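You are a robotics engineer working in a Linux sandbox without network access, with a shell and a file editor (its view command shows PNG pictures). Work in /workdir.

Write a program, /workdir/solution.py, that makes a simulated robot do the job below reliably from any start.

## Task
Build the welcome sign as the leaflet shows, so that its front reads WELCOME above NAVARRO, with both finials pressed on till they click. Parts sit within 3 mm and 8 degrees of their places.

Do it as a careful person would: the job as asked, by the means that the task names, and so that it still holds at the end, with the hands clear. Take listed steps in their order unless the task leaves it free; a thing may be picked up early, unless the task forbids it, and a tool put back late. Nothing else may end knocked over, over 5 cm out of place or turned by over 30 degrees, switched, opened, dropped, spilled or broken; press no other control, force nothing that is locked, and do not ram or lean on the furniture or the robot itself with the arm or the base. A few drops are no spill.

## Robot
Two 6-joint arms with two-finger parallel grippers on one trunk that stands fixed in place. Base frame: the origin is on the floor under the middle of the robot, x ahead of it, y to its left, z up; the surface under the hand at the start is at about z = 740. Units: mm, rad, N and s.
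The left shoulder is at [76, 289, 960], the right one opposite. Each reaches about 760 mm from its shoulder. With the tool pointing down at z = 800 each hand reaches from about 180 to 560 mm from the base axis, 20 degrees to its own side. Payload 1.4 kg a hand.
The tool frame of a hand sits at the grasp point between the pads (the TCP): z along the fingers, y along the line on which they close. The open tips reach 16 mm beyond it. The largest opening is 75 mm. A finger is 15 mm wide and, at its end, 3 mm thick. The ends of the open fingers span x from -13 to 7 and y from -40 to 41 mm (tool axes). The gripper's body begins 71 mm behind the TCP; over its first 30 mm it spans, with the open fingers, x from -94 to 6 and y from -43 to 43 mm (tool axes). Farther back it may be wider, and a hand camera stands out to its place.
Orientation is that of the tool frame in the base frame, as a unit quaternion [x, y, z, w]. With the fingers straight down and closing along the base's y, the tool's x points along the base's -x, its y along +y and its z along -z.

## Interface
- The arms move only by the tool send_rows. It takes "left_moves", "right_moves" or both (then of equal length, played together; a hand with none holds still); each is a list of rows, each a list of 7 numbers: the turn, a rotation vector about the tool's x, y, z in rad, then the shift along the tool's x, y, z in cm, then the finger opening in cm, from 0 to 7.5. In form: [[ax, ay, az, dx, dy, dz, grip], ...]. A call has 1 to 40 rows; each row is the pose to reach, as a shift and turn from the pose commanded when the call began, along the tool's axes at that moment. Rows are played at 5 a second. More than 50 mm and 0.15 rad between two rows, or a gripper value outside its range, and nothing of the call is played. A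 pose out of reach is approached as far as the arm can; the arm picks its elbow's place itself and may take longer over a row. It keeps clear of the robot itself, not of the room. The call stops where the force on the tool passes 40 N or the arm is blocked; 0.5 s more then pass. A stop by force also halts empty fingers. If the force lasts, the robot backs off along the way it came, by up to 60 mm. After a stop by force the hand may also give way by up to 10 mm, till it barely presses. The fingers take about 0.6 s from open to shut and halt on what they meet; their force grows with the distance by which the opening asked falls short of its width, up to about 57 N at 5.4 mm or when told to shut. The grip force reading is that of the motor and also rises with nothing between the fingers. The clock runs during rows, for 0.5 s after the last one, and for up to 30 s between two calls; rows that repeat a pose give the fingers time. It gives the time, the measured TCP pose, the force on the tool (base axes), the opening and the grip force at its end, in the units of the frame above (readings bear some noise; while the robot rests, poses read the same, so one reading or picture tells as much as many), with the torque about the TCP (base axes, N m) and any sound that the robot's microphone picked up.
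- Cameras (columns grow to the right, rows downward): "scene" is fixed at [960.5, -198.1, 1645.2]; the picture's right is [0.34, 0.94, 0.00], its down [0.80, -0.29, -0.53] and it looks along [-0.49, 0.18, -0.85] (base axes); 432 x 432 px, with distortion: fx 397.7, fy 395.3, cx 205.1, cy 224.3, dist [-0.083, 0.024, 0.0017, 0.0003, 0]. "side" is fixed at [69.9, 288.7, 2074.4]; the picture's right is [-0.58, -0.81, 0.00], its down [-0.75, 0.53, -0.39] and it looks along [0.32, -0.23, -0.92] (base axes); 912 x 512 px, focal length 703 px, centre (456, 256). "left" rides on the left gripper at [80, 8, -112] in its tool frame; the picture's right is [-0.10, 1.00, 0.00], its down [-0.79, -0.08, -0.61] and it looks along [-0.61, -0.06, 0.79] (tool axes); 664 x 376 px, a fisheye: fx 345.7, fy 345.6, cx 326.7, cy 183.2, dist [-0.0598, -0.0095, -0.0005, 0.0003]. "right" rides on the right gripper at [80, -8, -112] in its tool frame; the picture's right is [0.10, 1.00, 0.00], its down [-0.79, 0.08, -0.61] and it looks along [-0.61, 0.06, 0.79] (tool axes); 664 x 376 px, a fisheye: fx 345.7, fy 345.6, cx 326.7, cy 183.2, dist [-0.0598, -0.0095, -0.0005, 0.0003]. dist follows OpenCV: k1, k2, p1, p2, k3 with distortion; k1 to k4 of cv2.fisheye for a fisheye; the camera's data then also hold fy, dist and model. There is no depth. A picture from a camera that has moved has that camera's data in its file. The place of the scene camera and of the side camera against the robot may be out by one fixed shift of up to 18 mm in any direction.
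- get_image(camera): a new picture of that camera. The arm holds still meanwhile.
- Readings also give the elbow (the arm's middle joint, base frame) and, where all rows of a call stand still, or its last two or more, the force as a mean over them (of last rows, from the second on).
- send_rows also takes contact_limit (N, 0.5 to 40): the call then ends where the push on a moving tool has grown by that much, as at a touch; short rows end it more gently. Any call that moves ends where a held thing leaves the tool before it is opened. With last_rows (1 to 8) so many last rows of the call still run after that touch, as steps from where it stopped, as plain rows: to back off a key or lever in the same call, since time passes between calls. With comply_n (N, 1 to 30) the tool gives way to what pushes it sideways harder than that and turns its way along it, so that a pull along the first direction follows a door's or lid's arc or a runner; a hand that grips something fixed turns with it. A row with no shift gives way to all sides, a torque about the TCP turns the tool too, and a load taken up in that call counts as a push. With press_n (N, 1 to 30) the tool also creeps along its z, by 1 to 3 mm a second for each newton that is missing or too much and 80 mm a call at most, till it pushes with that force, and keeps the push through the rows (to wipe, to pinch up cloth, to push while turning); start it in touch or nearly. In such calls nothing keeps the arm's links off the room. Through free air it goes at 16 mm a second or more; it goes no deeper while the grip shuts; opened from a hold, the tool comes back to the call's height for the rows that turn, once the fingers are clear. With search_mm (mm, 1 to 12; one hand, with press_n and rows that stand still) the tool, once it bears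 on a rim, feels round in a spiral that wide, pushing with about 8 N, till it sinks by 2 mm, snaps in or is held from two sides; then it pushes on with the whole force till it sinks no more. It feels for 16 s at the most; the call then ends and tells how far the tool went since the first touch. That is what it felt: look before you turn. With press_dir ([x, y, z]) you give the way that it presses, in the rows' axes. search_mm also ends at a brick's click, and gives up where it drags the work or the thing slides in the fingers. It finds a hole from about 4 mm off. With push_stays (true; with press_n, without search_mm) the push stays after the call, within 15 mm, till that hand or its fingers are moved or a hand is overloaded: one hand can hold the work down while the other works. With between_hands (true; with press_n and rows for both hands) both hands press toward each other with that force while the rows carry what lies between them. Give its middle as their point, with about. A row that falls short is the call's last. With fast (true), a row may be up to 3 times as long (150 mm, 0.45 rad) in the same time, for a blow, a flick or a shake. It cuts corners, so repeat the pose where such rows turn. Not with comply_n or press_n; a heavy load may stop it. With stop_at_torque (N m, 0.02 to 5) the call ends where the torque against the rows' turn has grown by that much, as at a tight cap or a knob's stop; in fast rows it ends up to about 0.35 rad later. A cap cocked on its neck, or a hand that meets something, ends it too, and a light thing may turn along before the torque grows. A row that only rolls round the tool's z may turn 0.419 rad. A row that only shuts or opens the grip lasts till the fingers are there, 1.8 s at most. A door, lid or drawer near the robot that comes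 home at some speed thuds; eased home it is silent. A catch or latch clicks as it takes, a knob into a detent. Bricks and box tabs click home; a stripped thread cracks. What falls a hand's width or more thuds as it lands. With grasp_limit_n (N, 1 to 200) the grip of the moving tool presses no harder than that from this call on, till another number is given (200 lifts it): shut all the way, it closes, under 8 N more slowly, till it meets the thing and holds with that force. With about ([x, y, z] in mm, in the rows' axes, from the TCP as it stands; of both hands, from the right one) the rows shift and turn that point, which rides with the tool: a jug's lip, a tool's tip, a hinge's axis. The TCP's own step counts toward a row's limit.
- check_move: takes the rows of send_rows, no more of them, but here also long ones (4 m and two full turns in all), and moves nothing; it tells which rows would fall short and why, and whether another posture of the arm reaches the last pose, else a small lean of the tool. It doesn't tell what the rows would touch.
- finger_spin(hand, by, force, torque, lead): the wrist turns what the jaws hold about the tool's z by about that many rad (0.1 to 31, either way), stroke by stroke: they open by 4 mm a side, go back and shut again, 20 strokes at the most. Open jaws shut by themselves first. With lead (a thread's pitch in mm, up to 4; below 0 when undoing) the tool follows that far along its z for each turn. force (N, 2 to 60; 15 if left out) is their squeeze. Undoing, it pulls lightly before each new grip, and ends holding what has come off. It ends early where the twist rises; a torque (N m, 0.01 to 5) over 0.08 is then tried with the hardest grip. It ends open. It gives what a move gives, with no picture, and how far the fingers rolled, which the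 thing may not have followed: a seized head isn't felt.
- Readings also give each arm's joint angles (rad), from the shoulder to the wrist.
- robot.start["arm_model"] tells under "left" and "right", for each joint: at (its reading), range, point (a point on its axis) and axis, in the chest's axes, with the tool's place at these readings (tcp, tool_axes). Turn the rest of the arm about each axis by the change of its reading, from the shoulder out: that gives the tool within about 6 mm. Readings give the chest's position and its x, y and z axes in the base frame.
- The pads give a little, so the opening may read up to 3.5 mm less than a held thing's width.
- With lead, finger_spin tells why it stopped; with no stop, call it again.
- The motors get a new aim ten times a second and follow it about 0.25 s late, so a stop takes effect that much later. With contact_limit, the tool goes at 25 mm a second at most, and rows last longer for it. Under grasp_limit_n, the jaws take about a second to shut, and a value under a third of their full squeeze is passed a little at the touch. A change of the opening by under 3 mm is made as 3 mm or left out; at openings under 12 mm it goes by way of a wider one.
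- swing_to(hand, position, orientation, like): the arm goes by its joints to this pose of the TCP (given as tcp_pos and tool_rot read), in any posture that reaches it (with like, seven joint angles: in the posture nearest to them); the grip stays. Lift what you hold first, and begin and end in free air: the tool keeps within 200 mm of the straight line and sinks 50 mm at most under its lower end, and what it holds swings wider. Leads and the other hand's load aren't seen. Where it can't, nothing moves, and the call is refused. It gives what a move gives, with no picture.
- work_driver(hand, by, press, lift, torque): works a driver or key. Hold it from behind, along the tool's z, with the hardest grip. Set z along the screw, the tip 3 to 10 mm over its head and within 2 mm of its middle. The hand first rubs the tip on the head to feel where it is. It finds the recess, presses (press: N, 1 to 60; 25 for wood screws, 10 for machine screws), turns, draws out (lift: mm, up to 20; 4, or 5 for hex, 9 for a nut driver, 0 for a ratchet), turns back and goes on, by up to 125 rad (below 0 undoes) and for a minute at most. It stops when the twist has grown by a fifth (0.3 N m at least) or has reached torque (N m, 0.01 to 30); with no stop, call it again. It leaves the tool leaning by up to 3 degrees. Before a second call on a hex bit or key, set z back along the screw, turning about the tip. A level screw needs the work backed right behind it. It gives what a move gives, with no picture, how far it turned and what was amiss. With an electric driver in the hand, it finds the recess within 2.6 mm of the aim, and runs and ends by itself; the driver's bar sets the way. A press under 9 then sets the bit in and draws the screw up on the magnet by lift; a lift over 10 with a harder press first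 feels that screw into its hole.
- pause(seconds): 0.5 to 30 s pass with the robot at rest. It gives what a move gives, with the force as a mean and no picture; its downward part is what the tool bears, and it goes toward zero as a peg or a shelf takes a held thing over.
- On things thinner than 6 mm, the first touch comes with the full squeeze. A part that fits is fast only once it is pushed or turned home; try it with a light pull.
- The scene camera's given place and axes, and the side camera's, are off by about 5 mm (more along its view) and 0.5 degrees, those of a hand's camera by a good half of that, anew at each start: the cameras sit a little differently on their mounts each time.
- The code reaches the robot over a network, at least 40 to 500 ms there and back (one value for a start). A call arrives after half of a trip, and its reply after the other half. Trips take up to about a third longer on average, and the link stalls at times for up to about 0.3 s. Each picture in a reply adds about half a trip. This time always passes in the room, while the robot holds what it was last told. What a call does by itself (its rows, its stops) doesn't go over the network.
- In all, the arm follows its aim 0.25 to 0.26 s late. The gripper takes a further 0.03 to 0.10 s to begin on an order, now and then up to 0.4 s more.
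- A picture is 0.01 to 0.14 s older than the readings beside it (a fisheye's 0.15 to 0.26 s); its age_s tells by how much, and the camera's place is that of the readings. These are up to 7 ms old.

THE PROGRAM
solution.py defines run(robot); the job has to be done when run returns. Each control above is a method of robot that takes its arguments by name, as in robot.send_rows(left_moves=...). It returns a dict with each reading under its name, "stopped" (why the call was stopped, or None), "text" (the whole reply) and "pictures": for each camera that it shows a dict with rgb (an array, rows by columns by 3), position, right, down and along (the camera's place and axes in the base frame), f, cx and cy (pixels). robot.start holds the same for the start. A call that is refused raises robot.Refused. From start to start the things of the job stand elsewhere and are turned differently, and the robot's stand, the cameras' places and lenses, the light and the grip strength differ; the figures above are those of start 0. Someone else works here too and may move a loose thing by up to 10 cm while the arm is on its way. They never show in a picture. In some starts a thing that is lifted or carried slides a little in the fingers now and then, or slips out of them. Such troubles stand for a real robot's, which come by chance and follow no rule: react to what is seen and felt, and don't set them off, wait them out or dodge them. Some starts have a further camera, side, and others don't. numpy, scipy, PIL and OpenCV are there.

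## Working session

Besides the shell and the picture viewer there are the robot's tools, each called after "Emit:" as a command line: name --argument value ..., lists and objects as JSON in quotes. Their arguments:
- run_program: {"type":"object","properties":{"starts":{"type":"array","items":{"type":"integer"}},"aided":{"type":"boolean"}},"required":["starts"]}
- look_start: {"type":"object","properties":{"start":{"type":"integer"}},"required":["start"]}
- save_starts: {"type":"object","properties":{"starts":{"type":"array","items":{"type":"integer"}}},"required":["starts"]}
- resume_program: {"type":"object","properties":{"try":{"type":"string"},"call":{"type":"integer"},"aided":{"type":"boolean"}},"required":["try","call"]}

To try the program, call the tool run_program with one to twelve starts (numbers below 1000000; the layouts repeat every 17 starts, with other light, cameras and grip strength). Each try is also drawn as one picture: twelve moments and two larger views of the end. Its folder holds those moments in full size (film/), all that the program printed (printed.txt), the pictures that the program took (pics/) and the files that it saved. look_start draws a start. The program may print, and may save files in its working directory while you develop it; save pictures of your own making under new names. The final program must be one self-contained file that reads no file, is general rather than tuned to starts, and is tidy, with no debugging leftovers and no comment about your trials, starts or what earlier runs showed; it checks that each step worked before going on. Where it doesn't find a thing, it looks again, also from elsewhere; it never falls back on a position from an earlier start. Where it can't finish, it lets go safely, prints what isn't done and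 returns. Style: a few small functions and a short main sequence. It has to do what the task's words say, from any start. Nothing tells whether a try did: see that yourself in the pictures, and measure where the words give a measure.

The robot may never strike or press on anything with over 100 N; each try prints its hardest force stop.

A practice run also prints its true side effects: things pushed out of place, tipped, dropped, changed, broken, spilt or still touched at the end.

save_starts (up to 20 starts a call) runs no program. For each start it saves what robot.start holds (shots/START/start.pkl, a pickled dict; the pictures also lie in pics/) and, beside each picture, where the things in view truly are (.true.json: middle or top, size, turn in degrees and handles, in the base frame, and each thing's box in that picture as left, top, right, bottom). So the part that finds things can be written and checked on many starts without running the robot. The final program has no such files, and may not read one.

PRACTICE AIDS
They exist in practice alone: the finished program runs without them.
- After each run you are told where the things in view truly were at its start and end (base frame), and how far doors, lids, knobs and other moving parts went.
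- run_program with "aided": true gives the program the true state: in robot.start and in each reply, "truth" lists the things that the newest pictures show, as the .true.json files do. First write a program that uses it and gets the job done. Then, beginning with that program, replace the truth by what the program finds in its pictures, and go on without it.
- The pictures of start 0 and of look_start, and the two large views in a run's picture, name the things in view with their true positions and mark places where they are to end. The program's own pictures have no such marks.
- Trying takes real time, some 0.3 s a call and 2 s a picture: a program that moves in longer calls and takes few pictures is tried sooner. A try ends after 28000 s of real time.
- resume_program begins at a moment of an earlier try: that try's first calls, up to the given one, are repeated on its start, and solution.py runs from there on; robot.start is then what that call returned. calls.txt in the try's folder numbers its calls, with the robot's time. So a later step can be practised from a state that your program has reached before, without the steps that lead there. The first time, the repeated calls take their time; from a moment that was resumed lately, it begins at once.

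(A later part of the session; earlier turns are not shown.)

```bash
cd /workdir; cat src/60_plan.py
```

```text
# ---------------------------------------------------------------- choosing an arm, a hold and a way

PAD, FINGERTIP = np.array([-3.0, 0.0, 9.0]), np.array([6.5, 0.0, 16.0])


class Hold:
    """A way to grip a part: the pose of the pads on it, and how wide it is there.

    Only a hold that is final suits the part's place in the sign.
    """

    def __init__(self, pads, width, cost, final=False):
        self.grip = pads @ shift(*-PAD)
        self.width, self.opening, self.cost, self.final = width, width + 16, cost, final


def holds_around(z, reach, axes, width, cost=2):
    """Holds from all round the y axes of these turns, with the pads drawn toward the hand."""
    facings = [axis @ turn(y=lean) for axis in axes for lean in np.arange(0, 360, 7.5)]
    return [Hold(shift(*[0, 0, z] - np.clip(1.6 * facing[:3, 2], -1, 1) * reach) @ facing, width, cost) for facing in facings]


def slot_pinch(y, lean):
    """The hold on what lies between two slots, with a fingertip's corner as deep in each as it goes."""
    slope = np.tan(np.radians(lean))
    depth = SLOT[1] / (slope + 1 / slope)
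    corner = aim((0, y - SLOT[1] / 2 + depth * slope, -depth), 90, lean)
    return Hold(corner @ shift(*PAD - FINGERTIP), 2 * PITCH - SLOT[0], abs(lean - 30) / 10, lean < 51)


HOLDS = {
    BLOCK: [Hold(aim((0, 0, 40), 90, lean), 32, abs(lean - 25) / 10 + 12 * (lean > 35), True) for lean in range(15, 46, 5)]
    + [hold for axes, width in (([turn(z=90), turn(z=-90)], 32), ([turn(), turn(z=180)], 16), ([FORWARD, BACKWARD], 46))
       for hold in holds_around(23, (10, 5, 17), axes, width)],
    POST: [Hold(aim((0, 0, 58), 90, lean), 24, abs(lean - 19) / 4 + 25 * (lean > 25), True) for lean in range(15, 36, 5)]
    + holds_around(58, (3, 3, 8), [turn()], 24)
    + [Hold(aim((0, 0, 103), yaw, lean), 10, 3) for yaw in range(0, 90, 15) for lean in range(10, 140, 10)],
    FINIAL: [Hold(aim((0, 0, BALL_Z), 90, lean), 24, abs(lean - 20) / 5, True) for lean in range(10, 36, 5)]
    + holds_around(BALL_Z, 0, [turn()], 24) + holds_around(BALL_Z, 0, [turn(x=-25), turn(x=25)], 24, 4)
    + holds_around(18.5, 0, [FORWARD, BACKWARD], 37, 6)[::48],
    RAIL: [slot_pinch(0, lean) for lean in (25, 30, 35, 40, 45, 52)]
    + [Hold(aim((0, 0, -8), 0, lean), 32, 3) for lean in range(-10, 41, 10)]
    + [Hold(shift(z=-11) @ side @ aim((0, 0, 10), 0, lean), 22, 3)
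       for side in (FORWARD, BACKWARD) for lean in range(-10, 41, 10)],
    BASE: [slot_pinch(-ROW_Y, lean) for lean in range(25, 51, 5)]}


def hover_over(shape, where, tool):
    """The pose short of a grip from which the camera sees the part, with the fingers clear above it."""
    back = tool @ shift(z=-15)
    tips = apply(back, [FINGERTIP, (-11, 0, 16)])[:, 2].min()
    return shift(z=max(apply(where, shape.points)[:, 2].max() + 14 - tips, 15)) @ back


def clears_table(arm, tools, opening):
    """Which of the tool poses point downward, with the hand and its camera above the table."""
    corners = np.vstack([hand_corners(opening), apply(arm.mount, CAMERA_CORNERS)])
    return (tools[..., 2, 2] < -0.2) & ((tools[..., 2, :3] @ corners.T).min(-1) + tools[..., 2, 3] > TABLE)


def free_places(scene, part, keep_clear=()):
    """Poses on the table where the part would rest with room around it."""
    shape, rail = part.shape, part.shape is RAIL
    free = np.uint8((scene.from_edge > (8 if rail else 25)) & (scene.from_leaflet > 20))
    for other in [*scene.others(part), *keep_clear]:
        outline = (apply(other.pose, other.shape.points)[:, :2] - [MAP_X[0], MAP_Y[0]]) / CELL
        cv2.fillConvexPoly(free, cv2.convexHull(np.int32(outline.round())), 0)
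    room = depth_in(free > 0)
    lying = [turn(x=86), turn(x=-86)] if shape is FINIAL else [FORWARD, BACKWARD] + [SIDEWAYS, inv(SIDEWAYS)] * (shape is BLOCK)
    facings = [np.eye(4)] + lying * bool(tilt(part.pose) > 45)
    spine = np.c_[np.linspace(-160, 160, 17) * rail, np.zeros((17, 2))]
    x, y, yaw = DICE.uniform((230, -480, -np.pi), (620, 480, np.pi), (40000 if rail else 8000, 3)).T
    if rail:  # there is mostly a strip of room in front of the base
        x[::10], y[::10], _ = apply(scene.base.pose, DICE.uniform((-120, -220, 0), (120, -80, 0), (4000, 3))).T
        yaw[::10] = np.radians(DICE.normal(heading(scene.base.pose), 5, 4000))
    along = np.stack([x[:, None] + spine[:, 0] * np.cos(yaw)[:, None], y[:, None] + spine[:, 0] * np.sin(yaw)[:, None]], -1)
    roomy = np.flatnonzero(on_map(room, along).min(1) > (27 if rail else 42 if len(facings) == 1 else 70))
    return [shift(x[i], y[i], TABLE) @ turn(z=np.degrees(yaw[i])) @ resting(shape, facings[i % len(facings)])
            for i in roomy[:1600 * min(len(facings), 3) // len(shape.turns)]]


class Route:
    """The cheapest chain of grips that takes a part to its target, by way of places on the table.

    Without a target, any of the places will do. arm, hold, start and end tell the first move.
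    """

    def __init__(self, scene, part, target=None, places=(), tolls=0.0):
        self.scene, self.part, self.aimed = scene, part, target is not None
        self.poses = np.array([part.pose, *places] + [target] * self.aimed)[:, None] @ part.shape.turns
        self.options = list(itertools.product(scene.arms, HOLDS[part.shape]))
        self.tolls = np.zeros(len(self.poses))
        self.tolls[1:1 + len(places)] = tolls
        self.costs = np.stack([self.reach_costs(arm, hold) for arm, hold in self.options], -1)
        self.total, checked = np.inf, set()
        while len(checked) < 1000:
            total, chain = self.cheapest()
            if total == np.inf:
                return
            if checked.issuperset(chain):
                self.total, self.arrives = total, len(chain) == 2
                self.arm, self.hold = self.options[chain[0][2]]
                self.start, self.end = (self.poses[entry[:2]] for entry in chain[:2])
                return
            for entry in set(chain) - checked:
                checked.add(entry)
                self.costs[entry] += self.room_cost(*entry)
            self.costs[tuple(zip(*checked))] -= 0.03  # in time, what is known to work wins over what might

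    def __bool__(self):
        return bool(self.total < np.inf)

    def reach_costs(self, arm, hold):
        """What this arm and hold cost at each pose, going by the joints and the table alone."""
        tools = self.poses @ hold.grip
        costs = np.full(tools.shape[:2], np.inf, np.float32)
        usable = clears_table(arm, tools, hold.opening)
        if self.aimed:  # the sign's ends are too far off for the other hand to work at
            near = self.part.shape in (BLOCK, RAIL, BASE) or arm is self.scene.nearer_arm(self.poses[-1, 0, :3, 3])
            usable[-1] &= hold.final and near
        leeway = arm.leeway(tools[usable])
        cost = hold.cost + 3 * self.scene.tried.count((arm, hold))
        costs[usable] = np.where(leeway > 1, cost + 5 * ramp(leeway, 22, 1) ** 2, np.inf)
        return costs

    def room_cost(self, place, variant, option):
        (arm, hold), where = self.options[option], self.poses[place, variant]
        tool = where @ hold.grip
        hover = hover_over(self.part.shape, where, tool)
        if self.aimed and place == len(self.poses) - 1:
            clear = self.scene.room_for_hand(arm, tool, hold.width, [self.part, self.scene.base, *self.scene.all(RAIL)]) > -3
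            return 0 if clear and arm.leeway(np.array([tool, shift(z=20) @ tool])).min() > 8 else np.inf
        room = min(self.scene.room_for_hand(arm, blend(tool, hover, t), hold.opening, [self.part]) for t in (0, 0.5, 1))
        if room <= 2 or arm.leeway(hover) <= -3:
            return np.inf
        return (6 * ramp(room, 12, 2) + 14 * ramp(self.scene.room_for_body(arm, tool, self.part), 26, 4)
                + 25 * ramp(self.scene.hidden(arm, hover, self.part, where), 0.6, 0.9))

    def cheapest(self):
        """The cost of the cheapest way, and the (place, variant, option) of each pick and each put on it."""
        costs = self.costs.min(1)
        totals, trail, chains = np.r_[0, np.full(len(costs) - 1, np.inf)], [], []
        for _ in range(6 if self.aimed and len(costs) > 2 else 1):
            picks = totals[:, None] + costs
            puts = picks.min(0) + costs + 15 + self.tolls[:, None]
            trail.append((picks.argmin(0), puts.argmin(1)))
            totals = np.r_[np.inf, puts.min(1)[1:]]
            place, chain = len(costs) - 1 if self.aimed else totals.argmin(), []
            total = totals[place]
            for sources, options in trail[::-1]:
                option = options[place]
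                chain = [(p, self.costs[p, :, option].argmin(), option) for p in (sources[option], place)] + chain
                place = sources[option]
            chains.append((total, chain))
        return min(chains, key=lambda found: found[0])


def route_to(scene, parts, target):
    """The first of these parts that can go straight to the target with ease, else the cheapest way of any."""
    for part in parts:
        route = Route(scene, part, target)
        if route.total < 36:
            return route
    routes = []
    for part in parts:
        places = free_places(scene, part)
        routes.append(Route(scene, part, target, places, [np.linalg.norm(p[:2, 3] - part.middle[:2]) / 200 for p in places]))
    return min(routes, key=lambda route: route.total)


def route_aside(scene, part, keep_clear):
    """The way to a handy free place that is clear of these parts."""
    places = free_places(scene, part, keep_clear)
    handy = np.array([350, 0] if part.shape is RAIL else [420, np.sign(part.middle[1]) * 330])
    tolls = [np.linalg.norm(p[:2, 3] - handy) / 40 + np.abs(np.cos(np.radians(heading(p)))) * 4 for p in places]
    return Route(scene, part, None, places, tolls)


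def room_to_set_down(scene, arm, where):
    """The least of the joints' leeway and the hand's room, with the held part at this pose."""
    tool = where @ inv(arm.held.local)
    return min(arm.leeway(tool), scene.room_for_hand(arm, tool, arm.opening + 14))


def place_for_held(scene, arm):
    """The nearest free place where the hand can set its part down: as it is held or, failing that, as it was taken."""
    part = arm.held
    for part.local in (part.local, inv(arm.hold.grip)):
        places = (np.array(free_places(scene, part))[:, None] @ part.shape.turns).reshape(-1, 4, 4)
        tools = places @ inv(part.local)
        far = np.linalg.norm(places[:, :2, 3] - part.middle[:2], axis=1) + 200 * ramp(arm.leeway(tools), 25, 3)
        usable = np.flatnonzero(clears_table(arm, tools, arm.opening + 14) & (arm.leeway(tools) > 3))
        for room, i in itertools.product((25, 3), usable[np.argsort(far[usable])[:300]]):
            if scene.room_for_body(arm, tools[i], part) > room and room_to_set_down(scene, arm, places[i]) > 3:
                if scene.hidden(arm, hover_over(part.shape, places[i], tools[i]), part, places[i]) < 0.3:
                    return places[i]
    raise Trouble(f"there is no place to put the {part} down")


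def base_move(scene):
    """Where to draw the base so that both hands reach all of it, and the poses it passes; None if it lies well."""
    start, best = scene.base.pose, (np.inf, None)
    fixed = scene.all(HOLDER) + scene.all(POST)
    goals = [shift(x, y, TABLE + 26) @ turn(z=yaw)
             for x in range(440, 530, 20) for y in range(-60, 101, 20) for yaw in (-100, -90, -80)]
    for goal in [start] + goals:
        cost = max(goal[0, 3] - 450, 0) * 1.5 + abs(goal[1, 3]) * 0.4 + abs(heading(goal) + 90) + 55 * (goal is not start)
        if cost < best[0] and on_map(scene.from_edge, apply(goal, BASE.points)).min() > 20:
            passed = [Part(BASE, blend(start, goal, share)) for share in np.linspace(0.1, 1, 8)] if goal is not start else []
            cost += sum(1000 if part in fixed else 25 for part in in_the_way(scene, passed))
            best = min(best, (cost, passed), key=lambda option: option[0])
    return best[1]


def gap_between(part, other):
    return distances(apply(part.pose, part.shape.points), other).min()


def in_the_way(scene, passed):
    """The parts that the base would come too near in these poses."""
    return [part for part in scene.others(scene.base)
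            if any(gap_between(part, ghost) < min(7, gap_between(part, scene.base) - 1) for ghost in passed)]
```

```bash
cd /workdir; cat src/80_main.py; cat dev/fuzz.py; cat dev/fz1.py
```

```text
# ---------------------------------------------------------------- the job

PATIENCE = 20  # so many steps may go wrong before the job is given up


def draw_base_near(scene):
    """Takes one step toward having the base within easy reach; False if there is none to take."""
    passed = base_move(scene)
    for part in in_the_way(scene, passed):
        route = route_aside(scene, part, passed)
        if route:
            relocate(scene, route)
            return True
    route = Route(scene, scene.base, passed[-1].pose) if passed and not in_the_way(scene, passed) else None
    if route:
        draw_base(scene, route)
    return bool(route)


def sits_at(part, seat):
    """Whether a loose part has come to sit in this seat."""
    misses = [step_of(inv(seat) @ part.pose @ turned) for turned in part.shape.turns]
    return any(np.linalg.norm(miss[:2]) < 6 and abs(miss[2]) < 4 and np.linalg.norm(miss[3:]) < 10 for miss in misses)


def advance(scene):
    """Makes the next move of the assembly."""
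    if len(steps_left(scene)) == len(STEPS) and draw_base_near(scene):
        return
    for finial in scene.all(FINIAL):
        if finial.host and not finial.pressed:
            return press_home(scene, finial)
    if not steps_left(scene):
        return inspect(scene)
    shape, letter, host, local = steps_left(scene)[0]
    host = scene.all(host)[0]
    loose = sorted((part for part in scene.all(shape) if part.letter == letter and not part.host),
                   key=lambda part: -part.middle[1])
    for part in loose:
        if sits_at(part, host.pose @ local):
            return part.put(host.pose @ local, host)
    route = route_to(scene, loose, host.pose @ local)
    if not route:
        return make_room(scene, loose[0])
    if not route.arrives:
        return relocate(scene, route)
    view = pick_up(scene, route)
    check_hold(scene, route.arm, view)
    if shape is BLOCK and not reads_right(view, route.part):
        raise Trouble(f"the block in the hand is no {letter}")
    seat(scene, route.arm, host, local, inv(host.pose @ local) @ route.end)


def make_room(scene, part):
    """Moves a neighbour away from a part that no hand can take; if that cannot be, the part is looked for anew."""
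    loose = [other for other in scene.others(part, scene.base) if not other.host and other.shape is not HOLDER]
    gaps = {other: gap_between(part, other) for other in loose}
    for other in sorted((other for other in loose if gaps[other] < 60), key=gaps.get):
        route = route_aside(scene, other, [Part(BASE, level(part.pose, TABLE))])
        if route:
            return relocate(scene, route)
    scene.forget(part)
    raise Trouble(f"no hand can bring the {part} to its place")


def inspect(scene):
    """Checks from the front that each letter stands in its slot and reads right. One that is wedged is pressed down."""
    for host, y in ((scene.base, -ROW_Y), (scene.all(RAIL)[0], 0)):
        middle = apply(host.pose, [0, y, 15])
        arm = scene.nearer_arm(middle)
        goals = [looking_at(arm, middle, heading(scene.base.pose) + 90, lean, DICE.uniform(220, 250))
                 for lean in range(25, 50, 5)]
        arm.grip = OPEN
        travel(scene, arm, next((goal for goal in goals if arm.leeway(goal) > 5), goals[-1]))
        view = arm.look()
        for block in (block for block in scene.all(BLOCK) if block.host is host):
            miss = check_seat(scene, view, block, 3 if block.pressed else 6)
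            if (miss[2] > 1.2 or abs(miss[4]) > 2.5) and not block.pressed:
                return press_down(scene, block, np.clip(-3 * miss[4], -9, 9))
            if not reads_right(view, block, scene.others(block)):
                raise Stuck(f"the {block} does not read right")
    scene.finished = True


def free_hands(scene):
    """Frees the hands after a step that went wrong. A part that is still gripped is set down on the table."""
    for arm in scene.arms:
        if arm.held is scene.base:
            arm.held = scene.base.put(scene.base.pose)
        if arm.held and arm.opening < EMPTY:
            scene.forget(arm.held)
        if arm.held:
            arm.move(shift(z=30) @ arm.goal, 12)
            put_down(scene, arm, place_for_held(scene, arm))
        if arm.grip == 0 or scene.room_for_hand(arm, arm.goal, arm.opening) < 10:
            open_and_rise(arm)


def park(scene):
    """Empties both hands and takes them away from the sign."""
    free_hands(scene)
    for arm in scene.arms:
        travel(scene, arm, arm.rest)
        arm.anchor()


def assemble(scene):
    """Works through the steps. After one that went wrong, the arms are parked and the base is located anew."""
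    troubles, shaken = 0, False
    while not scene.finished:
        try:
            if shaken:
                park(scene)
                locate_base(scene, look_at(scene, scene.nearer_arm(scene.base.middle), [scene.base.middle]))
            shaken = False
            survey(scene)
            advance(scene)
            scene.tried.clear()
        except Trouble as trouble:
            log("TROUBLE", trouble)
            troubles, shaken = troubles + 1, True
            if troubles > PATIENCE:
                raise Stuck(trouble) from trouble


def clear_away(scene):
    """Leaves the hands empty and clear of the sign, however the job has ended."""
    for _ in range(3):
        with contextlib.suppress(Trouble):
            return park(scene)


def run(robot):
    arms = [Arm(robot, "left", 1), Arm(robot, "right", -1)]
    try:
        scene = Scene(arms, calibrate(arms))
    except Stuck as reason:
        return print(f"The sign is not begun: {reason}.")
    try:
        assemble(scene)
        print("The sign is built.")
    except Stuck as reason:
        left = [f"{shape.name} {letter}".strip() for shape, letter, _, _ in steps_left(scene)]
        print(f"The sign is not done: {reason}. Still to be put in: {', '.join(left) or 'nothing'}.")
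    finally:
        clear_away(scene)
"python3 fuzz.py first count [trouble rate]: the real planner and moves on a mock robot with perfect sight, in made-up layouts"
from harness import *
import sys,collections
SCENES=pickle.load(open('/workdir/tmp/scenes17.pkl','rb'))
def origin(s):
    edge=np.mean([MAP_X[np.argmax(s.from_edge[np.searchsorted(MAP_Y,y)]>0)] for y in (-250,250)])
    return np.array([edge,np.mean([p.middle[1] for p in s.all(BLOCK)]),0])
ORIGINS=[origin(s) for s in SCENES]
def slid(chart,d): return cv2.warpAffine(np.float32(chart),np.float32([[1,0,d[0]/CELL],[0,1,d[1]/CELL]]),chart.shape[::-1],borderMode=cv2.BORDER_REPLICATE)
def layout(seed):
    rng=np.random.default_rng(seed); o=np.array([rng.uniform(140,310),rng.uniform(-75,100),0])
    while True:
        k=rng.integers(17); arms=copy.deepcopy(SCENES[rng.integers(17)].arms)
        scene=Scene(arms,np.eye(4)); scene.parts=[]
        scene.from_leaflet=slid(SCENES[k].from_leaflet,o-ORIGINS[k])
        X,Y=np.meshgrid(MAP_X,MAP_Y); scene.from_edge=depth_in((X>o[0])&(X<o[0]+740)&(np.abs(Y-o[1])<640)); scene.area=np.float32(scene.from_edge>14)
        def place(pick,gap):
            for _ in range(200):
                j=rng.integers(17); group=pick(SCENES[j]); m=group[0].middle*[1,1,0]
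                M=shift(*(m+o-ORIGINS[j]+rng.normal(size=3)*[12,12,0]))@turn(z=rng.normal()*4)@shift(*-m)
                new=[Part(p.shape,M@p.pose,p.scores) for p in group]; pts=apply(new[0].pose,new[0].shape.points)
                if all(min(gap_between(new[0],q),gap_between(q,new[0]))>gap for q in scene.parts) and on_map(scene.from_leaflet,pts).min()>8 and on_map(scene.from_edge,pts).min()>20:
                    for a,b in zip(new,group): a.letter=b.letter
                    scene.parts+=new; return True
        ok=place(lambda s:[s.base],12) and place(lambda s:s.all(RAIL),15) and place(lambda s:s.all(HOLDER)+s.all(POST),15)
        ok=ok and all(place(lambda s:[s.all(FINIAL)[rng.integers(2)]],18) for _ in range(2))
        ok=ok and all(place(lambda s:[rng.choice([p for p in s.all(BLOCK) if p.letter==L])],14) for L in ''.join(ROWS))
        if ok: break
    scene.base=scene.parts[0]
    for a in arms: a.ahead=aim((420,300*a.side,965),0,15); a.goal=a.pose=a.rest; a.read=a.command=forward(a.side,a.joints(a.rest)); a.droop=np.zeros(6); a.heard=''; a.grip=a.opening=OPEN
    return scene
def simulate(seed,rate,verbose=False):
    scene=layout(seed); rng=np.random.default_rng(seed+10**6); notes=[]; lost=[]; count=collections.Counter()
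    sign.DICE=np.random.default_rng(seed)
    def say(*w):
        if verbose: print(*map(fmt,w))
        if w[0]=='TROUBLE' and 'mock' not in str(w[1]): notes.append(str(w[1]))
        if w[0]=='take': count['takes']+=1
    sign.log=say
    def play(arm,angles):
        if arm.too_near(angles):
            arm.goal=arm.pose; raise Trouble(f'the {arm.name} hand would come too near the robot')
        who=[f.name for f in traceback.extract_stack()[-4:-1]]
        if 'travel' in who and 'swing' in who:
            opening=arm.opening if arm.held else max(arm.opening,arm.grip)
            room=[scene.room_for_hand(arm,arm.tool_at(q),opening) for q in angles]
            if min(room)<min(room[0]-2,room[-1]-2,3): notes.append(f'tight travel {min(room):.0f} ({arm.held})')
        arm.read=arm.command=forward(arm.side,angles[-1]); arm.pose=arm.corrected(arm.read,arm.error)
        if arm.grip>0: arm.opening=arm.grip
    def feel(arm,*steps,**kw):
        angles=[];start=arm.goal
        for goal,force,n in steps:
            angles+=[arm.joints(blend(start,goal,t)) for t in (0.5,1)]; start=goal
            if np.linalg.norm(force)>10: arm.heard='snap'
        arm.goal=start; arm.play(angles)
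    def set_grip(arm,opening):
        arm.grip=opening; arm.opening=opening or scene.tried[-1][1].width-1
    Arm.play,Arm.feel,Arm.set_grip,Arm.look,Arm.anchor=play,feel,set_grip,lambda a:None,lambda a:None
    def maybe(p,text):
        if rng.random()<p: raise Trouble('mock '+text)
    def shove(part):
        for _ in range(50):
            a=rng.uniform(0,2*np.pi); m=part.middle*[1,1,0]
            new=Part(part.shape,shift(*m+rng.uniform(50,100)*np.array([np.cos(a),np.sin(a),0]))@turn(z=rng.uniform(-20,20))@shift(*-m)@part.pose); pts=apply(new.pose,new.shape.points)
            if all(min(gap_between(new,q),gap_between(q,new))>10 for q in scene.others(part)) and on_map(scene.from_leaflet,pts).min()>8 and on_map(scene.from_edge,pts).min()>20 and min(np.hypot(new.middle[0]-60,abs(new.middle[1])-300),999)<max(np.hypot(m[0]-60,abs(m[1])-300),640):
                return part.put(new.pose)
    def find_again(scene,view,part):
        if part.shape in (BLOCK,RAIL,FINIAL) and not part.host and rng.random()<rate/2:
            shove(part); raise Trouble('mock moved')
    def forget(scene,part):
        if part.host in scene.arms: part.host.held=None
        notes.append(f'forgot {part}')
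    Scene.forget=forget
    sign.find_again=find_again; sign.check_hold=lambda s,a,v:maybe(rate/3,'slid')
    sign.sight=sign.sight_held=sign.reads_right=lambda *a,**k:True
    sign.sight_host=sign.locate_base=sign.survey=lambda *a,**k:None
    t=time.time(); result='built'
    try: sign.assemble(scene); sign.park(scene)
    except Stuck as e: result=f'STUCK {e}'
    except Exception as e: result='CRASH '+traceback.format_exc()[-600:]
    print(seed,result,f'takes {count["takes"]} base {scene.base.middle[:2].round()} {heading(scene.base.pose):.0f} {time.time()-t:.0f}s',dict(collections.Counter(notes)),flush=True)
    return scene
if __name__=='__main__':
    for seed in range(int(sys.argv[1]),int(sys.argv[1])+int(sys.argv[2])): simulate(seed,float(sys.argv[3]) if len(sys.argv)>3 else 0.06)
"verbose run of made-up layouts, stopped after a few troubles"
from fuzz import *
import io,contextlib
ims=[];seeds=[int(a) for a in sys.argv[1:]]
for seed in seeds:
    buf=io.StringIO(); sign.PATIENCE=int(os.environ.get('P',20))
    with contextlib.redirect_stdout(buf): scene=simulate(seed,float(os.environ.get('R',0.06)),True)
    L=buf.getvalue().splitlines(); first=next((i for i,l in enumerate(L) if 'TROUBLE' in l and 'mock' not in l),len(L))
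    print('=====',seed); print('\n'.join(l[:170] for l in [l for l in L[:first] if 'settled' not in l and 'at grip' not in l and 'gripped' not in l and 'miss' not in l][-4:]+L[first-2:first+4]+L[-1:]))
    pickle.dump(scene,open(f'/workdir/tmp/fz{seed}.pkl','wb')); ims.append(top_view(scene))
mont(ims,3,'/workdir/tmp/a.png',seeds,.7)
```

```bash
cd /workdir; cat src/70_moves.py
```

```text
# ---------------------------------------------------------------- taking and leaving parts

DOWN = np.array([0.0, 0.0, -1.0])


def sight_held(scene, arm, view):
    """Corrects the held part's pose in the hand, where it may have slid or turned; False if it is not seen there.

    A finial may hang askew by its ball, and its collar's upper rim would pass for the lower one of a turned finial.
    """
    aside, askew, angles = (0.7, 2, [0]) if arm.held.shape is FINIAL else (0.5, 0.6, [0, 12, -12, 24, -24, 36, -36])
    slides = [view.tool @ shift(*PAD) @ turn(y=angle) @ shift(*[0, 0, slide] - PAD) @ arm.held.local
              for angle in angles for slide in (0, 8)]
    return sight(scene, view, arm.held, (2, aside, 2, askew, 2.5, askew), (), view.tool[:3, :3], slides[1:], 0.64)


def check_hold(scene, arm, view):
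    """Raises Trouble unless the view shows the held part much as it was taken."""
    seen = sight_held(scene, arm, view)
    slide = step_of(shift(*-PAD) @ arm.held.local @ arm.hold.grip @ shift(*PAD))
    if not seen or np.linalg.norm(slide[:3]) > 9 or np.linalg.norm(slide[3:]) > 15:
        raise Trouble(f"the {arm.held} has slid in the fingers")


def reads_right(view, block, others=()):
    """Whether the view bears out a block's letter. If not, what it shows outweighs what was read before."""
    scores = letter_scores(view, block.pose, others)
    log("   reads", block, list(GLYPHS)[scores.argmax()], scores.max())
    right = scores[list(GLYPHS).index(block.letter)] > max(scores.max() - 0.2, -0.1)
    block.scores = block.scores + (1 if right else 10) * scores
    return right


def sight_host(scene, view, host, *left_out):
    """Corrects the pose of the sign, going by its base or by the rail on it."""
    base, local = scene.base, host.local
    base.put(level(base.pose, TABLE + 26))
    if not sight(scene, view, host, (3, 3, 2, 0.4, 0.4, 1), scene.riders(host, *left_out), guesses=slots_off(host)):
        raise Trouble(f"the {host} is not where it was")
    if host is not base:
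        base.put(host.pose @ inv(local))
        host.local = local


def find_again(scene, view, part):
    """Makes sure of a part, and of a block's letter, from close by."""
    if part is scene.base:
        return sight_host(scene, view, part)
    if part.host:
        return check_seat(scene, view, part, 8)
    slant = 0.5 if tilt(part.pose) < 3 else 2
    before, doubt = part.middle, (4, 4, 2, slant, slant, 2 if part.shape is RAIL else 7)
    if not sight(scene, view, part, doubt, guesses=slots_off(part), sure=0.75) or np.linalg.norm(part.middle - before) > 14:
        scene.forget(part)
        raise Trouble(f"the {part} is not where it was")
    if part.shape is BLOCK:
        letter, scores = part.letter, np.array([letter_scores(view, part.pose @ flip, scene.others(part)) for flip in FLIPS])
        if scores.max() > max(scores[0].max(), 0) + 0.2 or scores[0].max() < -0.2:
            scene.forget(part)
            raise Trouble(f"the {part} is the other way round")
        part.scores = part.scores + scores[0]
        scene.name_letters()
        if part.letter != letter:
            raise Trouble(f"the {letter} reads {part.letter} from close by")
    scene.review(view, part)


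def take(scene, arm, part, hold, start):
    """Grips the part where it stands; start is its pose as the hold counts it."""
    log("take", part, arm.name, start, "lean", 180 - tilt(start @ hold.grip), "final", hold.final)
    part.put(start, part.host)
    scene.tried.append((arm, hold))
    arm.grip = hold.opening
    travel(scene, arm, hover_over(part.shape, part.pose, part.pose @ hold.grip))
    arm.settle(arm.goal)
    find_again(scene, arm.look(), part)
    grip = part.pose @ hold.grip
    if np.linalg.norm((grip - start @ hold.grip)[:3, 3]) > 16 or scene.room_for_hand(arm, grip, hold.opening, [part]) < -2:
        raise Trouble(f"the {part} has to be taken another way")
    pinch = part.shape in (BASE, RAIL)
    arm.feel((shift(z=10) @ grip, NO_FORCE, row_count(arm.goal, grip, 20)), (grip, DOWN * 2 * pinch, 3),
             calm=5 + 3 * pinch, shake=0.5)
    log("   at grip", step_of(inv(arm.pose) @ grip))
    if np.linalg.norm((arm.pose - grip)[:3, 3]) < 9:
        arm.set_grip(0)
    log("   gripped", arm.opening, step_of(inv(arm.pose) @ grip))
    if abs(arm.opening + 1 - hold.width) > 2.5:
        if part is not scene.base and not part.host:
            scene.forget(part)
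        raise Trouble(f"the fingers did not close on the {part}")
    part.put(arm.pose @ nudge(step_of(inv(arm.pose) @ grip) * [1, 0, 1, 0, 1, 0]) @ inv(hold.grip), arm)
    arm.held, arm.hold, arm.width = part, hold, arm.opening


def pick_up(scene, route):
    """Takes and lifts a part, and returns a view of it in the hand."""
    take(scene, route.arm, route.part, route.hold, route.start)
    route.arm.move(shift(z=30) @ route.arm.goal, 12)
    return route.arm.look()


def let_go(arm, spare, host=None):
    """Takes the strain out of the arm, opens the fingers by a little and draws them off upward."""
    part = arm.held
    arm.feel((arm.pose, NO_FORCE, 2), shake=0.4, calm=3)
    part.put(part.pose, host)
    arm.held = None
    arm.set_grip(arm.opening + spare)
    arm.move(shift(z=hover_over(part.shape, part.pose, arm.goal)[2, 3] - arm.goal[2, 3] + 8) @ arm.goal, 10)


def put_down(scene, arm, where):
    """Sets the held part on the table. If it cannot be set down squarely, it has to be looked for afterwards."""
    part = arm.held
    if room_to_set_down(scene, arm, where) < -3:
        where = place_for_held(scene, arm)
    planned, as_taken = part.local, abs(arm.opening + 1 - arm.hold.width) < 3
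    travel(scene, arm, shift(z=25 if as_taken else 70) @ where @ inv(planned))
    square = as_taken and sight_held(scene, arm, arm.look()) and room_to_set_down(scene, arm, where) >= -3
    if square:
        arm.settle(shift(z=8) @ where @ inv(part.local))
    part.local, goal = part.local if square else planned, shift(z=-8) @ arm.goal
    for _ in range(16):  # a light push makes the arm sink, until the table bears it
        arm.feel((goal, 2.5 * DOWN, 5), shake=0.5, calm=5)
        drop = goal[2, 3] - arm.pose[2, 3]
        log("   sunk", drop)
        if drop < 2:
            break
        goal = shift(z=-drop) @ goal
    let_go(arm, 14)
    part.put(shift(*(part.middle - Part(part.shape, where).middle)[:2]) @ where)
    if not square:
        scene.forget(part)


def relocate(scene, route):
    sight_held(scene, route.arm, pick_up(scene, route))
    log("   to", route.end)
    put_down(scene, route.arm, route.end)


def draw_base(scene, route):
    """Slides the base over the table."""
    arm = route.arm
    take(scene, arm, scene.base, route.hold, route.start)
    goal = route.end @ inv(scene.base.local)
    pull = 4 * unit(goal[:3, 3] - arm.goal[:3, 3]) + DOWN
    arm.feel((arm.goal, pull, 3), (goal, pull, row_count(arm.goal, goal, 12)), shake=0, calm=1)
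    let_go(arm, 16)
    locate_base(scene, look_at(scene, arm, [scene.base.middle]))
    if np.linalg.norm((scene.base.pose - route.end)[:3, 3]) > 35:
        raise Trouble("the base did not follow the hand")


# ---------------------------------------------------------------- seating parts in the sign

def line_up(scene, arm, host, offset):
    """Brings the held part to a pose against its host, going by the camera."""
    part = arm.held
    travel(scene, arm, host.pose @ shift(3, 0, 10) @ offset @ inv(part.local))
    for attempt in range(5):
        view = arm.look()
        check_hold(scene, arm, view)
        sight_host(scene, view, host)
        miss = step_of(inv(host.pose @ offset) @ part.pose)
        log("   miss", miss)
        if attempt and np.linalg.norm(miss[:3] * [1, 1, 0.8]) < 2 + attempt / 2:
            return
        if miss[2] > 18:  # it rests on the letter beside its slot
            arm.move(host.pose @ shift(5, 0, miss[2] + 6) @ offset @ inv(part.local), 6)
        arm.settle(host.pose @ offset @ inv(part.local))
    raise Trouble(f"the {part} cannot be lined up with its place")


def short_of(part, seat):
    """How far a part stands above its seat; of the rail, each of the two ends."""
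    ends = np.array([(-POST_X, 0, 0), (POST_X, 0, 0)]) * (part.shape is RAIL)
    return apply(inv(seat) @ part.pose, ends)[:, 2]


def slide_in(scene, arm, host, local):
    """Sets a corner of a block or post into its hole, slides it to the hole's corner, rights it and pushes it home."""
    part = arm.held
    half, depth, roll, past = ((16, 8), SLOT_DEPTH, 5, 0.6) if part.shape is BLOCK else ((7.8, 7.8), TENON, 10, 2)
    corner = np.array([half[0], -half[1], 0])

    def tipped(x, y, z, share=1.0):
        return local @ shift(*corner + [x, y, z + depth]) @ turn(x=11 * share, y=roll * share) @ shift(*-corner)

    def step(offset, push, rows):
        return host.pose @ offset @ inv(part.local), host.pose[:3, :3] @ push, rows

    line_up(scene, arm, host, tipped(-2.5, 4, 5))
    lever = apply(part.pose, corner) - arm.pose[:3, 3]
    arm.feel(step(tipped(-2.5, 4, -2), (0, 0, -1.5), 4), step(tipped(0.4, 3, -2.5), (1.2, 0, -1.5), 5),
             step(tipped(0.4, -past, -3.5), (1, -1.5, -2), 6), step(tipped(0.3, -past, -7, 0), (0.5, -0.7, -2.5), 9),
             step(local @ shift(y=-past / 2), (0, 0, -4), 5), lever=lever, calm=6)


PECKS = np.vstack([np.zeros((1, 2)), 1.9 * circle(6)[1][[0, 3, 1, 4, 2, 5], :2], 3.6 * circle(9)[1][:, :2]])


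def lower_over(scene, arm, host, local):
    """Sets the rail or a finial onto the pins. An end that rests on its pin is lifted and tried a little aside."""
    part, rail = arm.held, arm.held.shape is RAIL
    top, ends, resting_ends = PIN_END + (22 if rail else 2), np.zeros((2, 2)), np.ones(2, bool)

    def step(offset, push, rows):
        return host.pose @ local @ offset @ inv(part.local), push * DOWN, rows

    line_up(scene, arm, host, local @ shift(z=top + 7))
    for x, y in PECKS:
        ends[:, 0], ends[resting_ends, 1] = x if resting_ends.all() else ends[0, 0], y
        aside = shift(*ends.mean(0)) @ turn(z=np.degrees((ends[1, 1] - ends[0, 1]) / (2 * POST_X)))
        arm.feel(step(shift(z=top + 5) @ aside, 0, 4), step(shift(z=top - 9) @ aside, 0.5, 9), calm=3)
        resting_ends = short_of(part, host.pose @ local) > top - 4
        log("   peck", ends.ravel(), short_of(part, host.pose @ local))
        if not resting_ends.any():
            return arm.feel(step(shift(z=0 if rail else 2), 3, 14 if rail else 3), calm=5)


SEATING = {  # the way in, how far the part may stop short, and how far the fingers have room to open
    BLOCK: (slide_in, 3, 5), POST: (slide_in, 3, 12), RAIL: (lower_over, 4, 14), FINIAL: (lower_over, 6.5, 10)}


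def seat(scene, arm, host, local, turned):
    """Puts the held part, turned that way, into its place in the sign, lets go and checks that it sits there."""
    part = arm.held
    way_in, short, spare = SEATING[part.shape]
    for attempt in range(4):
        way_in(scene, arm, host, local @ shift(*DICE.normal(size=2) * 0.5 * attempt) @ turned)
        log("   seated?", step_of(inv(host.pose @ local @ turned) @ part.pose))
        if short_of(part, host.pose @ local).mean() < short:
            part.put(host.pose @ local @ turned, arm)
            let_go(arm, spare, host)
            part.local = local
            return check_seat(scene, arm.look(), part, 5) if part.shape is not FINIAL else None
        arm.move(shift(z=25) @ arm.pose, 10)
    raise Trouble(f"the {part} does not go into its place")


def check_seat(scene, view, part, allowed):
    """How far the view shows a part off its place. If it is higher than allowed, it counts as loose and Trouble is raised."""
    local = part.local
    sight_host(scene, view, part.host, part)
    if not sight(scene, view, part, (1.5, 1.5, 2, 2, 2, 2)):
        scene.forget(part)
        raise Trouble(f"the {part} is not in its place")
    miss = step_of(inv(local) @ part.local)
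    log("   sits", part, miss)
    if abs(miss[2]) > allowed or (np.abs(miss[3:5]).max() > 7 and part.shape is not FINIAL):
        part.put(part.pose)
        raise Trouble(f"the {part} does not sit right")
    part.local = local
    return miss


def press_home(scene, finial):
    """Grips a finial on its pin with the nearer arm, which is the stiffer, and presses ever harder till it clicks."""
    arm, rail, local = scene.nearer_arm(finial.middle), finial.host, finial.local
    start = shift(*finial.pose[:3, 3]) @ turn(z=bearing(arm, finial.middle) - 90)
    holds = [Hold(aim((0, 0, BALL_Z + 1), 90, lean), 24, 0) for lean in range(8, 41, 3)]
    take(scene, arm, finial, next((hold for hold in holds if arm.leeway(start @ hold.grip) > 8), holds[-1]), start)
    grip, arm.heard, arm.held = arm.pose, "", None
    finial.put(rail.pose @ local, rail)
    for force in (12, 20, 26, 31, 35, 39):
        arm.feel((grip, force * DOWN, 4), shake=0.4, calm=3)
        log("   pressed", force, (arm.pose - grip)[:3, 3], arm.reply[arm.name + "_ft_force"], arm.heard)
        finial.pressed = "snap" in arm.heard or "click" in arm.heard
        if finial.pressed:
            break
    arm.feel((grip, NO_FORCE, 6), shake=0.4, calm=3)
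    open_and_rise(arm)
    if not finial.pressed:
        raise Trouble("the finial did not click")


def press_down(scene, block, x):
    """Presses with the shut fingers on a block's top, at x from its middle."""
    arm = scene.nearer_arm(block.middle)
    touches = [aim((x, 0, 46), 90, lean) @ inv(shift(*FINGERTIP)) for lean in range(25, 50, 5)]
    touch = next((touch for touch in touches if arm.leeway(block.pose @ touch) > 8), touches[-1])
    arm.grip, block.pressed = 0, True
    travel(scene, arm, shift(z=20) @ block.pose @ touch)
    arm.settle(arm.goal)
    sight_host(scene, arm.look(), block.host, block)
    arm.feel((block.pose @ touch, NO_FORCE, 6), (block.pose @ touch, 6 * DOWN, 4), calm=5)
    arm.move(shift(z=40) @ arm.goal, 8)


def open_and_rise(arm):
    if arm.grip == 0:
        arm.set_grip(min(arm.opening + 14, OPEN))
    arm.move(shift(z=45) @ arm.goal, 12)
```

```bash
cd /workdir; cat src/50_scene.py
```

```text
# ---------------------------------------------------------------- the scene

ROWS = "NAVARRO", "WELCOME"


def row(word, host, y):
    return [(BLOCK, letter, host, shift(PITCH * (i - 3), y, -SLOT_DEPTH)) for i, letter in enumerate(word)]


STEPS = (  # in the leaflet's order: the part, its letter, what it goes into, and where
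    row(ROWS[0], BASE, -ROW_Y) + [(POST, "", BASE, shift(x, ROW_Y, -TENON)) for x in (POST_X, -POST_X)]
    + [(RAIL, "", BASE, shift(0, ROW_Y, SHOULDER - TENON + 22))] + [(FINIAL, "", RAIL, shift(x)) for x in (-POST_X, POST_X)]
    + row(ROWS[1], RAIL, 0))


def steps_left(scene):
    return [(shape, letter, host, local) for shape, letter, host, local in STEPS if not any(
        part.host and part.host.shape is host and np.linalg.norm(part.local[:3, 3] - local[:3, 3]) < 10
        for part in scene.all(shape) if part.host not in scene.arms)]


BODY_POINTS = np.vstack([skin([-44, 0, -110], np.array([53, 50, 41]), 18), skin([-44, 0, -185], np.full(3, 33), 22)])


@functools.lru_cache(maxsize=None)
def hand_points(opening):
    """Points on the fingers, the gripper's body and the wrist, in the tool frame."""
    z, back, thick = np.array(FINGER[::-1]).T
    rings = [(x, side * (opening / 2 + y), at) for at in (16, 8, 0, -8, -16, -26, -38, -50, -62)
             for x in np.linspace(min(np.interp(at, z, back), -11), 6.5, 4)
             for y in (0, np.interp(at, z, thick)) for side in (-1, 1)]
    return np.vstack([rings, BODY_POINTS])


def hand_corners(opening):
    """The fingertips, and the gripper's body with some room to spare."""
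    return np.vstack([skin([-2, 0, 16], np.array([9, opening / 2 + 2, 0]), 99),
                      skin([-44, 0, -110], np.array([56, 53, 44]), 199)])


CAMERA_POINTS, CAMERA_CORNERS = (skin([0, 2, -9], np.array([20, 19, 16]), gap) for gap in (12, 99))


def on_map(chart, points):
    """A map's values under the points."""
    return chart[np.clip(np.int32((points[..., 1] - MAP_Y[0]) / CELL), 0, len(MAP_Y) - 1),
                 np.clip(np.int32((points[..., 0] - MAP_X[0]) / CELL), 0, len(MAP_X) - 1)]


def depth_in(mask):
    """How far each place lies inside the mask, in mm; below 0 outside it."""
    inside, outside = (cv2.distanceTransform(np.uint8(m), cv2.DIST_L2, 5) for m in (mask, ~mask))
    return np.clip(inside - outside, -200, 200) * CELL


class Scene:
    """The arms, the table and the parts on it."""

    def __init__(self, arms, base):
        self.arms, self.base = arms, Part(BASE, base)
        self.parts, self.last_seen, self.tried, self.finished = [self.base], None, [], False
        self.from_edge = self.from_leaflet = self.area = None

    def chart(self, views):
        """Maps the table's top, and the leaflet that stands on it."""
        green = cv2.morphologyEx(np.uint8(column_map(views, GREEN, [0]) > 0.5), cv2.MORPH_OPEN, np.ones((5, 5)))
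        outline = max(cv2.findContours(green, cv2.RETR_EXTERNAL, cv2.CHAIN_APPROX_SIMPLE)[0], key=cv2.contourArea)
        table = cv2.fillConvexPoly(np.zeros_like(green), cv2.convexHull(outline), 1) > 0
        paper = table & (green == 0) & (cv2.blur(column_map(views, WHITE, [0]), (31, 31)) > 0.33)
        self.from_edge = depth_in(table)
        self.from_leaflet = -depth_in((green == 0) & (depth_in(depth_in(paper) > 35) > -52))
        reach = np.min([from_point((60, 300 * arm_side)) for arm_side in (-1, 1)], axis=0)
        in_reach = (reach < 800) & (np.abs(MAP_Y) < 620)[:, None]
        self.area = np.float32((self.from_edge > 14) & (self.from_leaflet > 12) & in_reach)

    def nearer_arm(self, point):
        return self.arms[int(point[1] < 0)]

    def all(self, shape):
        return [part for part in self.parts if part.shape is shape]

    def others(self, *parts):
        return [part for part in self.parts if part not in parts]

    def riders(self, host, *left_out):
        """The parts that sit in the base or in the rail, but for the rail itself. The posts sit in both."""
        return [part for part in self.others(*self.all(RAIL), *left_out)
                if part.host is host or (part.shape is POST and part.host is host.host is self.base)]

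    def floors(self, area):
        """The heights above the table at which a loose part may lie, each with its share of an area."""
        decks = [self.base] + [rail for rail in self.all(RAIL) if rail.host]
        tops = [(deck.pose[2, 3] - TABLE, distances(plane(shift(z=deck.middle[2]), MAP_X, MAP_Y), deck)) for deck in decks]
        return [(0, area * (tops[0][1] > -10))] + [(floor, area * (beyond < 12)) for floor, beyond in tops]

    def incomplete(self):
        return [shape.name for shape in STOCK if shape is not HOLDER and lacking(self.parts, shape)]

    def empty_seats(self):
        return [(shape, host.pose @ local) for shape, _, kind, local in steps_left(self) for host in self.all(kind)]

    def name_letters(self):
        """Shares out the sign's letters among the blocks so that their scores agree best."""
        blocks, letters = self.all(BLOCK), "".join(ROWS)
        scores = [[block.scores[list(GLYPHS).index(letter)] for letter in letters] for block in blocks]
        for block, letter in zip(*linear_sum_assignment(np.reshape(scores, (-1, len(letters))), maximize=True)):
            blocks[block].letter = letters[letter]

    def forget(self, part):
        log("lost", part, part.pose)
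        self.last_seen = part.middle
        if part.host in self.arms:
            part.host.held = None
        for other in self.parts:
            if other.host is part:
                other.put(other.pose)
        self.parts.remove(part)

    def review(self, view, *sighted):
        """Forgets the loose parts that are gone from their places."""
        for part in self.others(self.base, *sighted):
            if not part.host and cover(view, part.shape.solids[0], part.pose, self.others(part)) < 0.3:
                self.forget(part)

    def room(self, points, ignore=()):
        """How far the nearest of the points is from the table, the leaflet and the parts."""
        height = points[:, 2] - TABLE
        room = height.min() + 4
        if self.from_leaflet is not None:
            room = min(room, (on_map(self.from_leaflet, points) + 0.25 * height).min())
        low, high = points.min(0) - 30, points.max(0) + 30
        for part in self.others(*ignore):
            reach = np.linalg.norm(part.shape.solids[0].half) + 40
            if (low - reach < part.middle).all() and (part.middle < high + reach).all():
                room = min(room, distances(points, part).min())
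        return room

    def room_for_hand(self, arm, tool, opening, ignore=()):
        points = np.vstack([hand_points(round(opening)), apply(arm.mount, CAMERA_POINTS)])
        if arm.held:
            points, ignore = np.vstack([points, apply(arm.held.local, arm.held.shape.points)]), (*ignore, arm.held)
        return self.room(apply(tool, points), ignore)

    def room_for_body(self, arm, tool, part):
        """How far the gripper's body and the camera stay from all parts but this one."""
        points = apply(tool, np.vstack([BODY_POINTS, apply(arm.mount, CAMERA_POINTS)]))
        return min(distances(points, other).min() for other in self.others(part))

    def hidden(self, arm, tool, part, where):
        """The share of a part at this pose that the others hide from the hand's camera."""
        return blocked(apply(where, part.shape.points), (tool @ arm.mount)[:3, 3], self.others(part)).mean()


def sight(scene, view, part, doubt, riders=(), axes=np.eye(3), guesses=(), sure=0.88):
    """Corrects a part's pose from a view of it and of its riders; False if the view does not show it there.

    Unless the fit is sure, the further guesses are tried too, and one that is clearly better is taken.
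    """
    shape, others = together(part, riders), scene.others(part, *riders)
    near, far = (Fit([view], shape, part.pose, np.multiply(doubt, times), others, axes) for times in (1, 2.5))
    best = far if far.share > near.share + 0.07 else near
    if not best.good(sure, 18):
        fits = (Fit([view], shape, guess, np.multiply(doubt, 2), others, axes) for guess in guesses)
        better = [fit for fit in fits
                  if fit.good(max(best.share + 0.05, 0.6 if riders else 0.68), 18) and fit.met > 1.1 * best.met]
        best = max(better, key=lambda fit: fit.met, default=best)
    log("   sight", part, step_of(inv(part.pose) @ best.pose), best.share, best.count)
    seen = best.good(shape.least - 0.1, 18)
    if seen:
        part.put(best.pose, part.host)
    return seen


def slots_off(part):
    """The poses of a part with slots that differ from the known one by whole slots, and so look much like it."""
    return [part.pose @ shift(PITCH * i) for i in (-3, -2, -1, 1, 2, 3) if part.shape.holes]


def travel(scene, arm, goal):
    """Takes the hand to a pose by the lowest way that clears everything, with the other hand at rest."""
    for other in scene.arms:
        if other is not arm and goal is not arm.rest and other.goal is not other.rest:
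            travel(scene, other, other.rest)
    opening = arm.opening if arm.held else max(arm.opening, arm.grip)
    ends = [(M[:3, 3], scene.room_for_hand(arm, M, opening) - 3) for M in (arm.goal, goal)]
    spares = {}
    for height in np.arange(min(arm.goal[2, 3], goal[2, 3]), 1060, 25):
        angles = arm.way_over(goal, height)
        tools = [arm.tool_at(q) for q in np.vstack([angles, (angles[1:] + angles[:-1]) / 2])]
        spare = min(scene.room_for_hand(arm, tool, opening)
                    - min(20, *(room + 0.4 * np.linalg.norm(tool[:3, 3] - end) for end, room in ends)) for tool in tools)
        spares[height] = min(spare, 3 * (arm.from_robot(angles).min() - min(arm.from_robot(angles[[0, -1]]).min() - 1, 8)))
        if spares[height] >= 0:
            break
    height = max(spares, key=spares.get)
    if arm.too_near(arm.way_over(goal, height)) and goal is not arm.ahead and arm.goal is not arm.ahead:
        travel(scene, arm, arm.ahead)
        travel(scene, arm, goal)
    else:
        arm.swing(goal, height)


def bearing(arm, point):
    """The direction of a point from the arm's shoulder, in degrees."""
    return np.degrees(np.arctan2(point[1] - 300 * arm.side, point[0] - 60))


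def outlook(scene, arm, point, swerve, height):
    """A tool pose from which the camera looks down on a point as steeply as it can, or None."""
    yaw = bearing(arm, point) + swerve
    for outward, rise, lean in itertools.product((0, 30, 60, 100), (0, 35, 70), range(-22, 45, 4)):
        near, far = (looking_at(arm, point + [outward, 0, 0], yaw, lean, distance) for distance in (0, 1))
        goal = near + (far - near) * (height + rise - near[2, 3]) / (far - near)[2, 3]
        if arm.leeway(goal) > 5 and scene.room_for_hand(arm, goal, OPEN) > 20:
            return goal


def look_at(scene, arm, points, swerves=(0,)):
    """Views of these points, each from these sides, with the fingers wide open unless they hold something."""
    views, arm.grip = [], 0 if arm.held else OPEN
    for point, swerve in itertools.product(points, swerves):
        goal = outlook(scene, arm, point, swerve, max(TABLE + 175, point[2] + 110))
        if goal is not None:
            travel(scene, arm, goal)
            views.append(arm.look())
    return views


def look_everywhere(scene, scatter):
    grid = np.array([(350, -190), (350, -50), (330, 130), (210, 110), (210, -50), (210, -190), (20, -120)])
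    views = []
    for arm in scene.arms:
        points = np.c_[(grid + DICE.uniform(-scatter, scatter, grid.shape)) * [-arm.side, 1], np.full(len(grid), -16)]
        views += look_at(scene, arm, apply(scene.base.pose, points), [DICE.uniform(-scatter, scatter) / 2])
    return views


def look_around(scene, point):
    points = np.array([(0, 0, 0), (-50, 80, 0), (70, 0, 0), (-50, -80, 0)]) + [*point[:2], TABLE + 10]
    return look_at(scene, scene.nearer_arm(point), points)


def locate_base(scene, views):
    """Corrects the base's pose from the best view of it, even if it has gone far."""
    base = scene.base
    for view in best_views(views, BASE, base.pose)[:3]:
        if sight(scene, view, base, (5, 5, 2, 0.4, 0.4, 2), scene.riders(base), guesses=slots_off(base) + base_spots(view)):
            return base.put(level(base.pose, TABLE + 26))


def look_into(scene, spot, swerve):
    """Looks closely at a place where a part may be: standing, fallen or propped up, on the table, on the sign or in its seat.

    The loose parts around it may have been knocked, and are made sure of first.
    """
    log("stray", spot)
    views = look_at(scene, scene.nearer_arm(spot), [spot], np.array([-30, 0, 30]) + swerve)
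    for part in scene.parts[1:]:
        if not part.host and np.linalg.norm(part.middle - spot) < 110 and len(best_views(views, part.shape, part.pose)) > 1:
            fits = fits_near(views, part.shape, part.pose, FLAT, scene.others(part))[1]
            part.put(fits[0].pose) if fits else scene.forget(part)
    groups = [(shape, [where]) for shape, where in scene.empty_seats() if np.linalg.norm((where[:3, 3] - spot)[:2]) < 150]
    for floor, area in scene.floors(scene.area * (from_point(spot) < 170)):
        if (area * (from_point(spot) < 60)).any():
            groups += guesses_for(views, scene.parts, area, STANDING + FALLEN, floor)
    seen = [part for doubt in (FLAT, PROPPED) for part in sightings(views, scene.parts, groups, doubt)]
    admit(scene.parts, sorted(seen, key=lambda part: -part.support))


def survey(scene):
    """Looks for the parts whose places are not known, until all are found. One that got lost is looked at closely."""
    for attempt in range(5):
        if not scene.incomplete():
            break
        lost, swerve = scene.last_seen is not None, DICE.uniform(-10, 10) * attempt
        views = look_around(scene, scene.last_seen) if lost and attempt == 0 else look_everywhere(scene, 15 * attempt)
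        if scene.area is None:
            scene.chart(views)
        locate_base(scene, views)
        for view in views:
            scene.review(view)
        area = scene.area.copy()
        groups = guesses_for(views, scene.parts, area, LARGE if lost else STANDING)
        admit(scene.parts, sightings(views, scene.parts, groups, UPRIGHT))
        for _ in range(6):
            spot = stray(views, scene.parts, scene.floors(area))
            if spot is not None:
                look_into(scene, spot, swerve)
                area[from_point(spot) < 45] = 0
        if lost and scene.incomplete():
            look_into(scene, scene.last_seen, swerve)
    if scene.incomplete():
        raise Stuck("could not find every " + " and ".join(scene.incomplete()))
    scene.name_letters()
```

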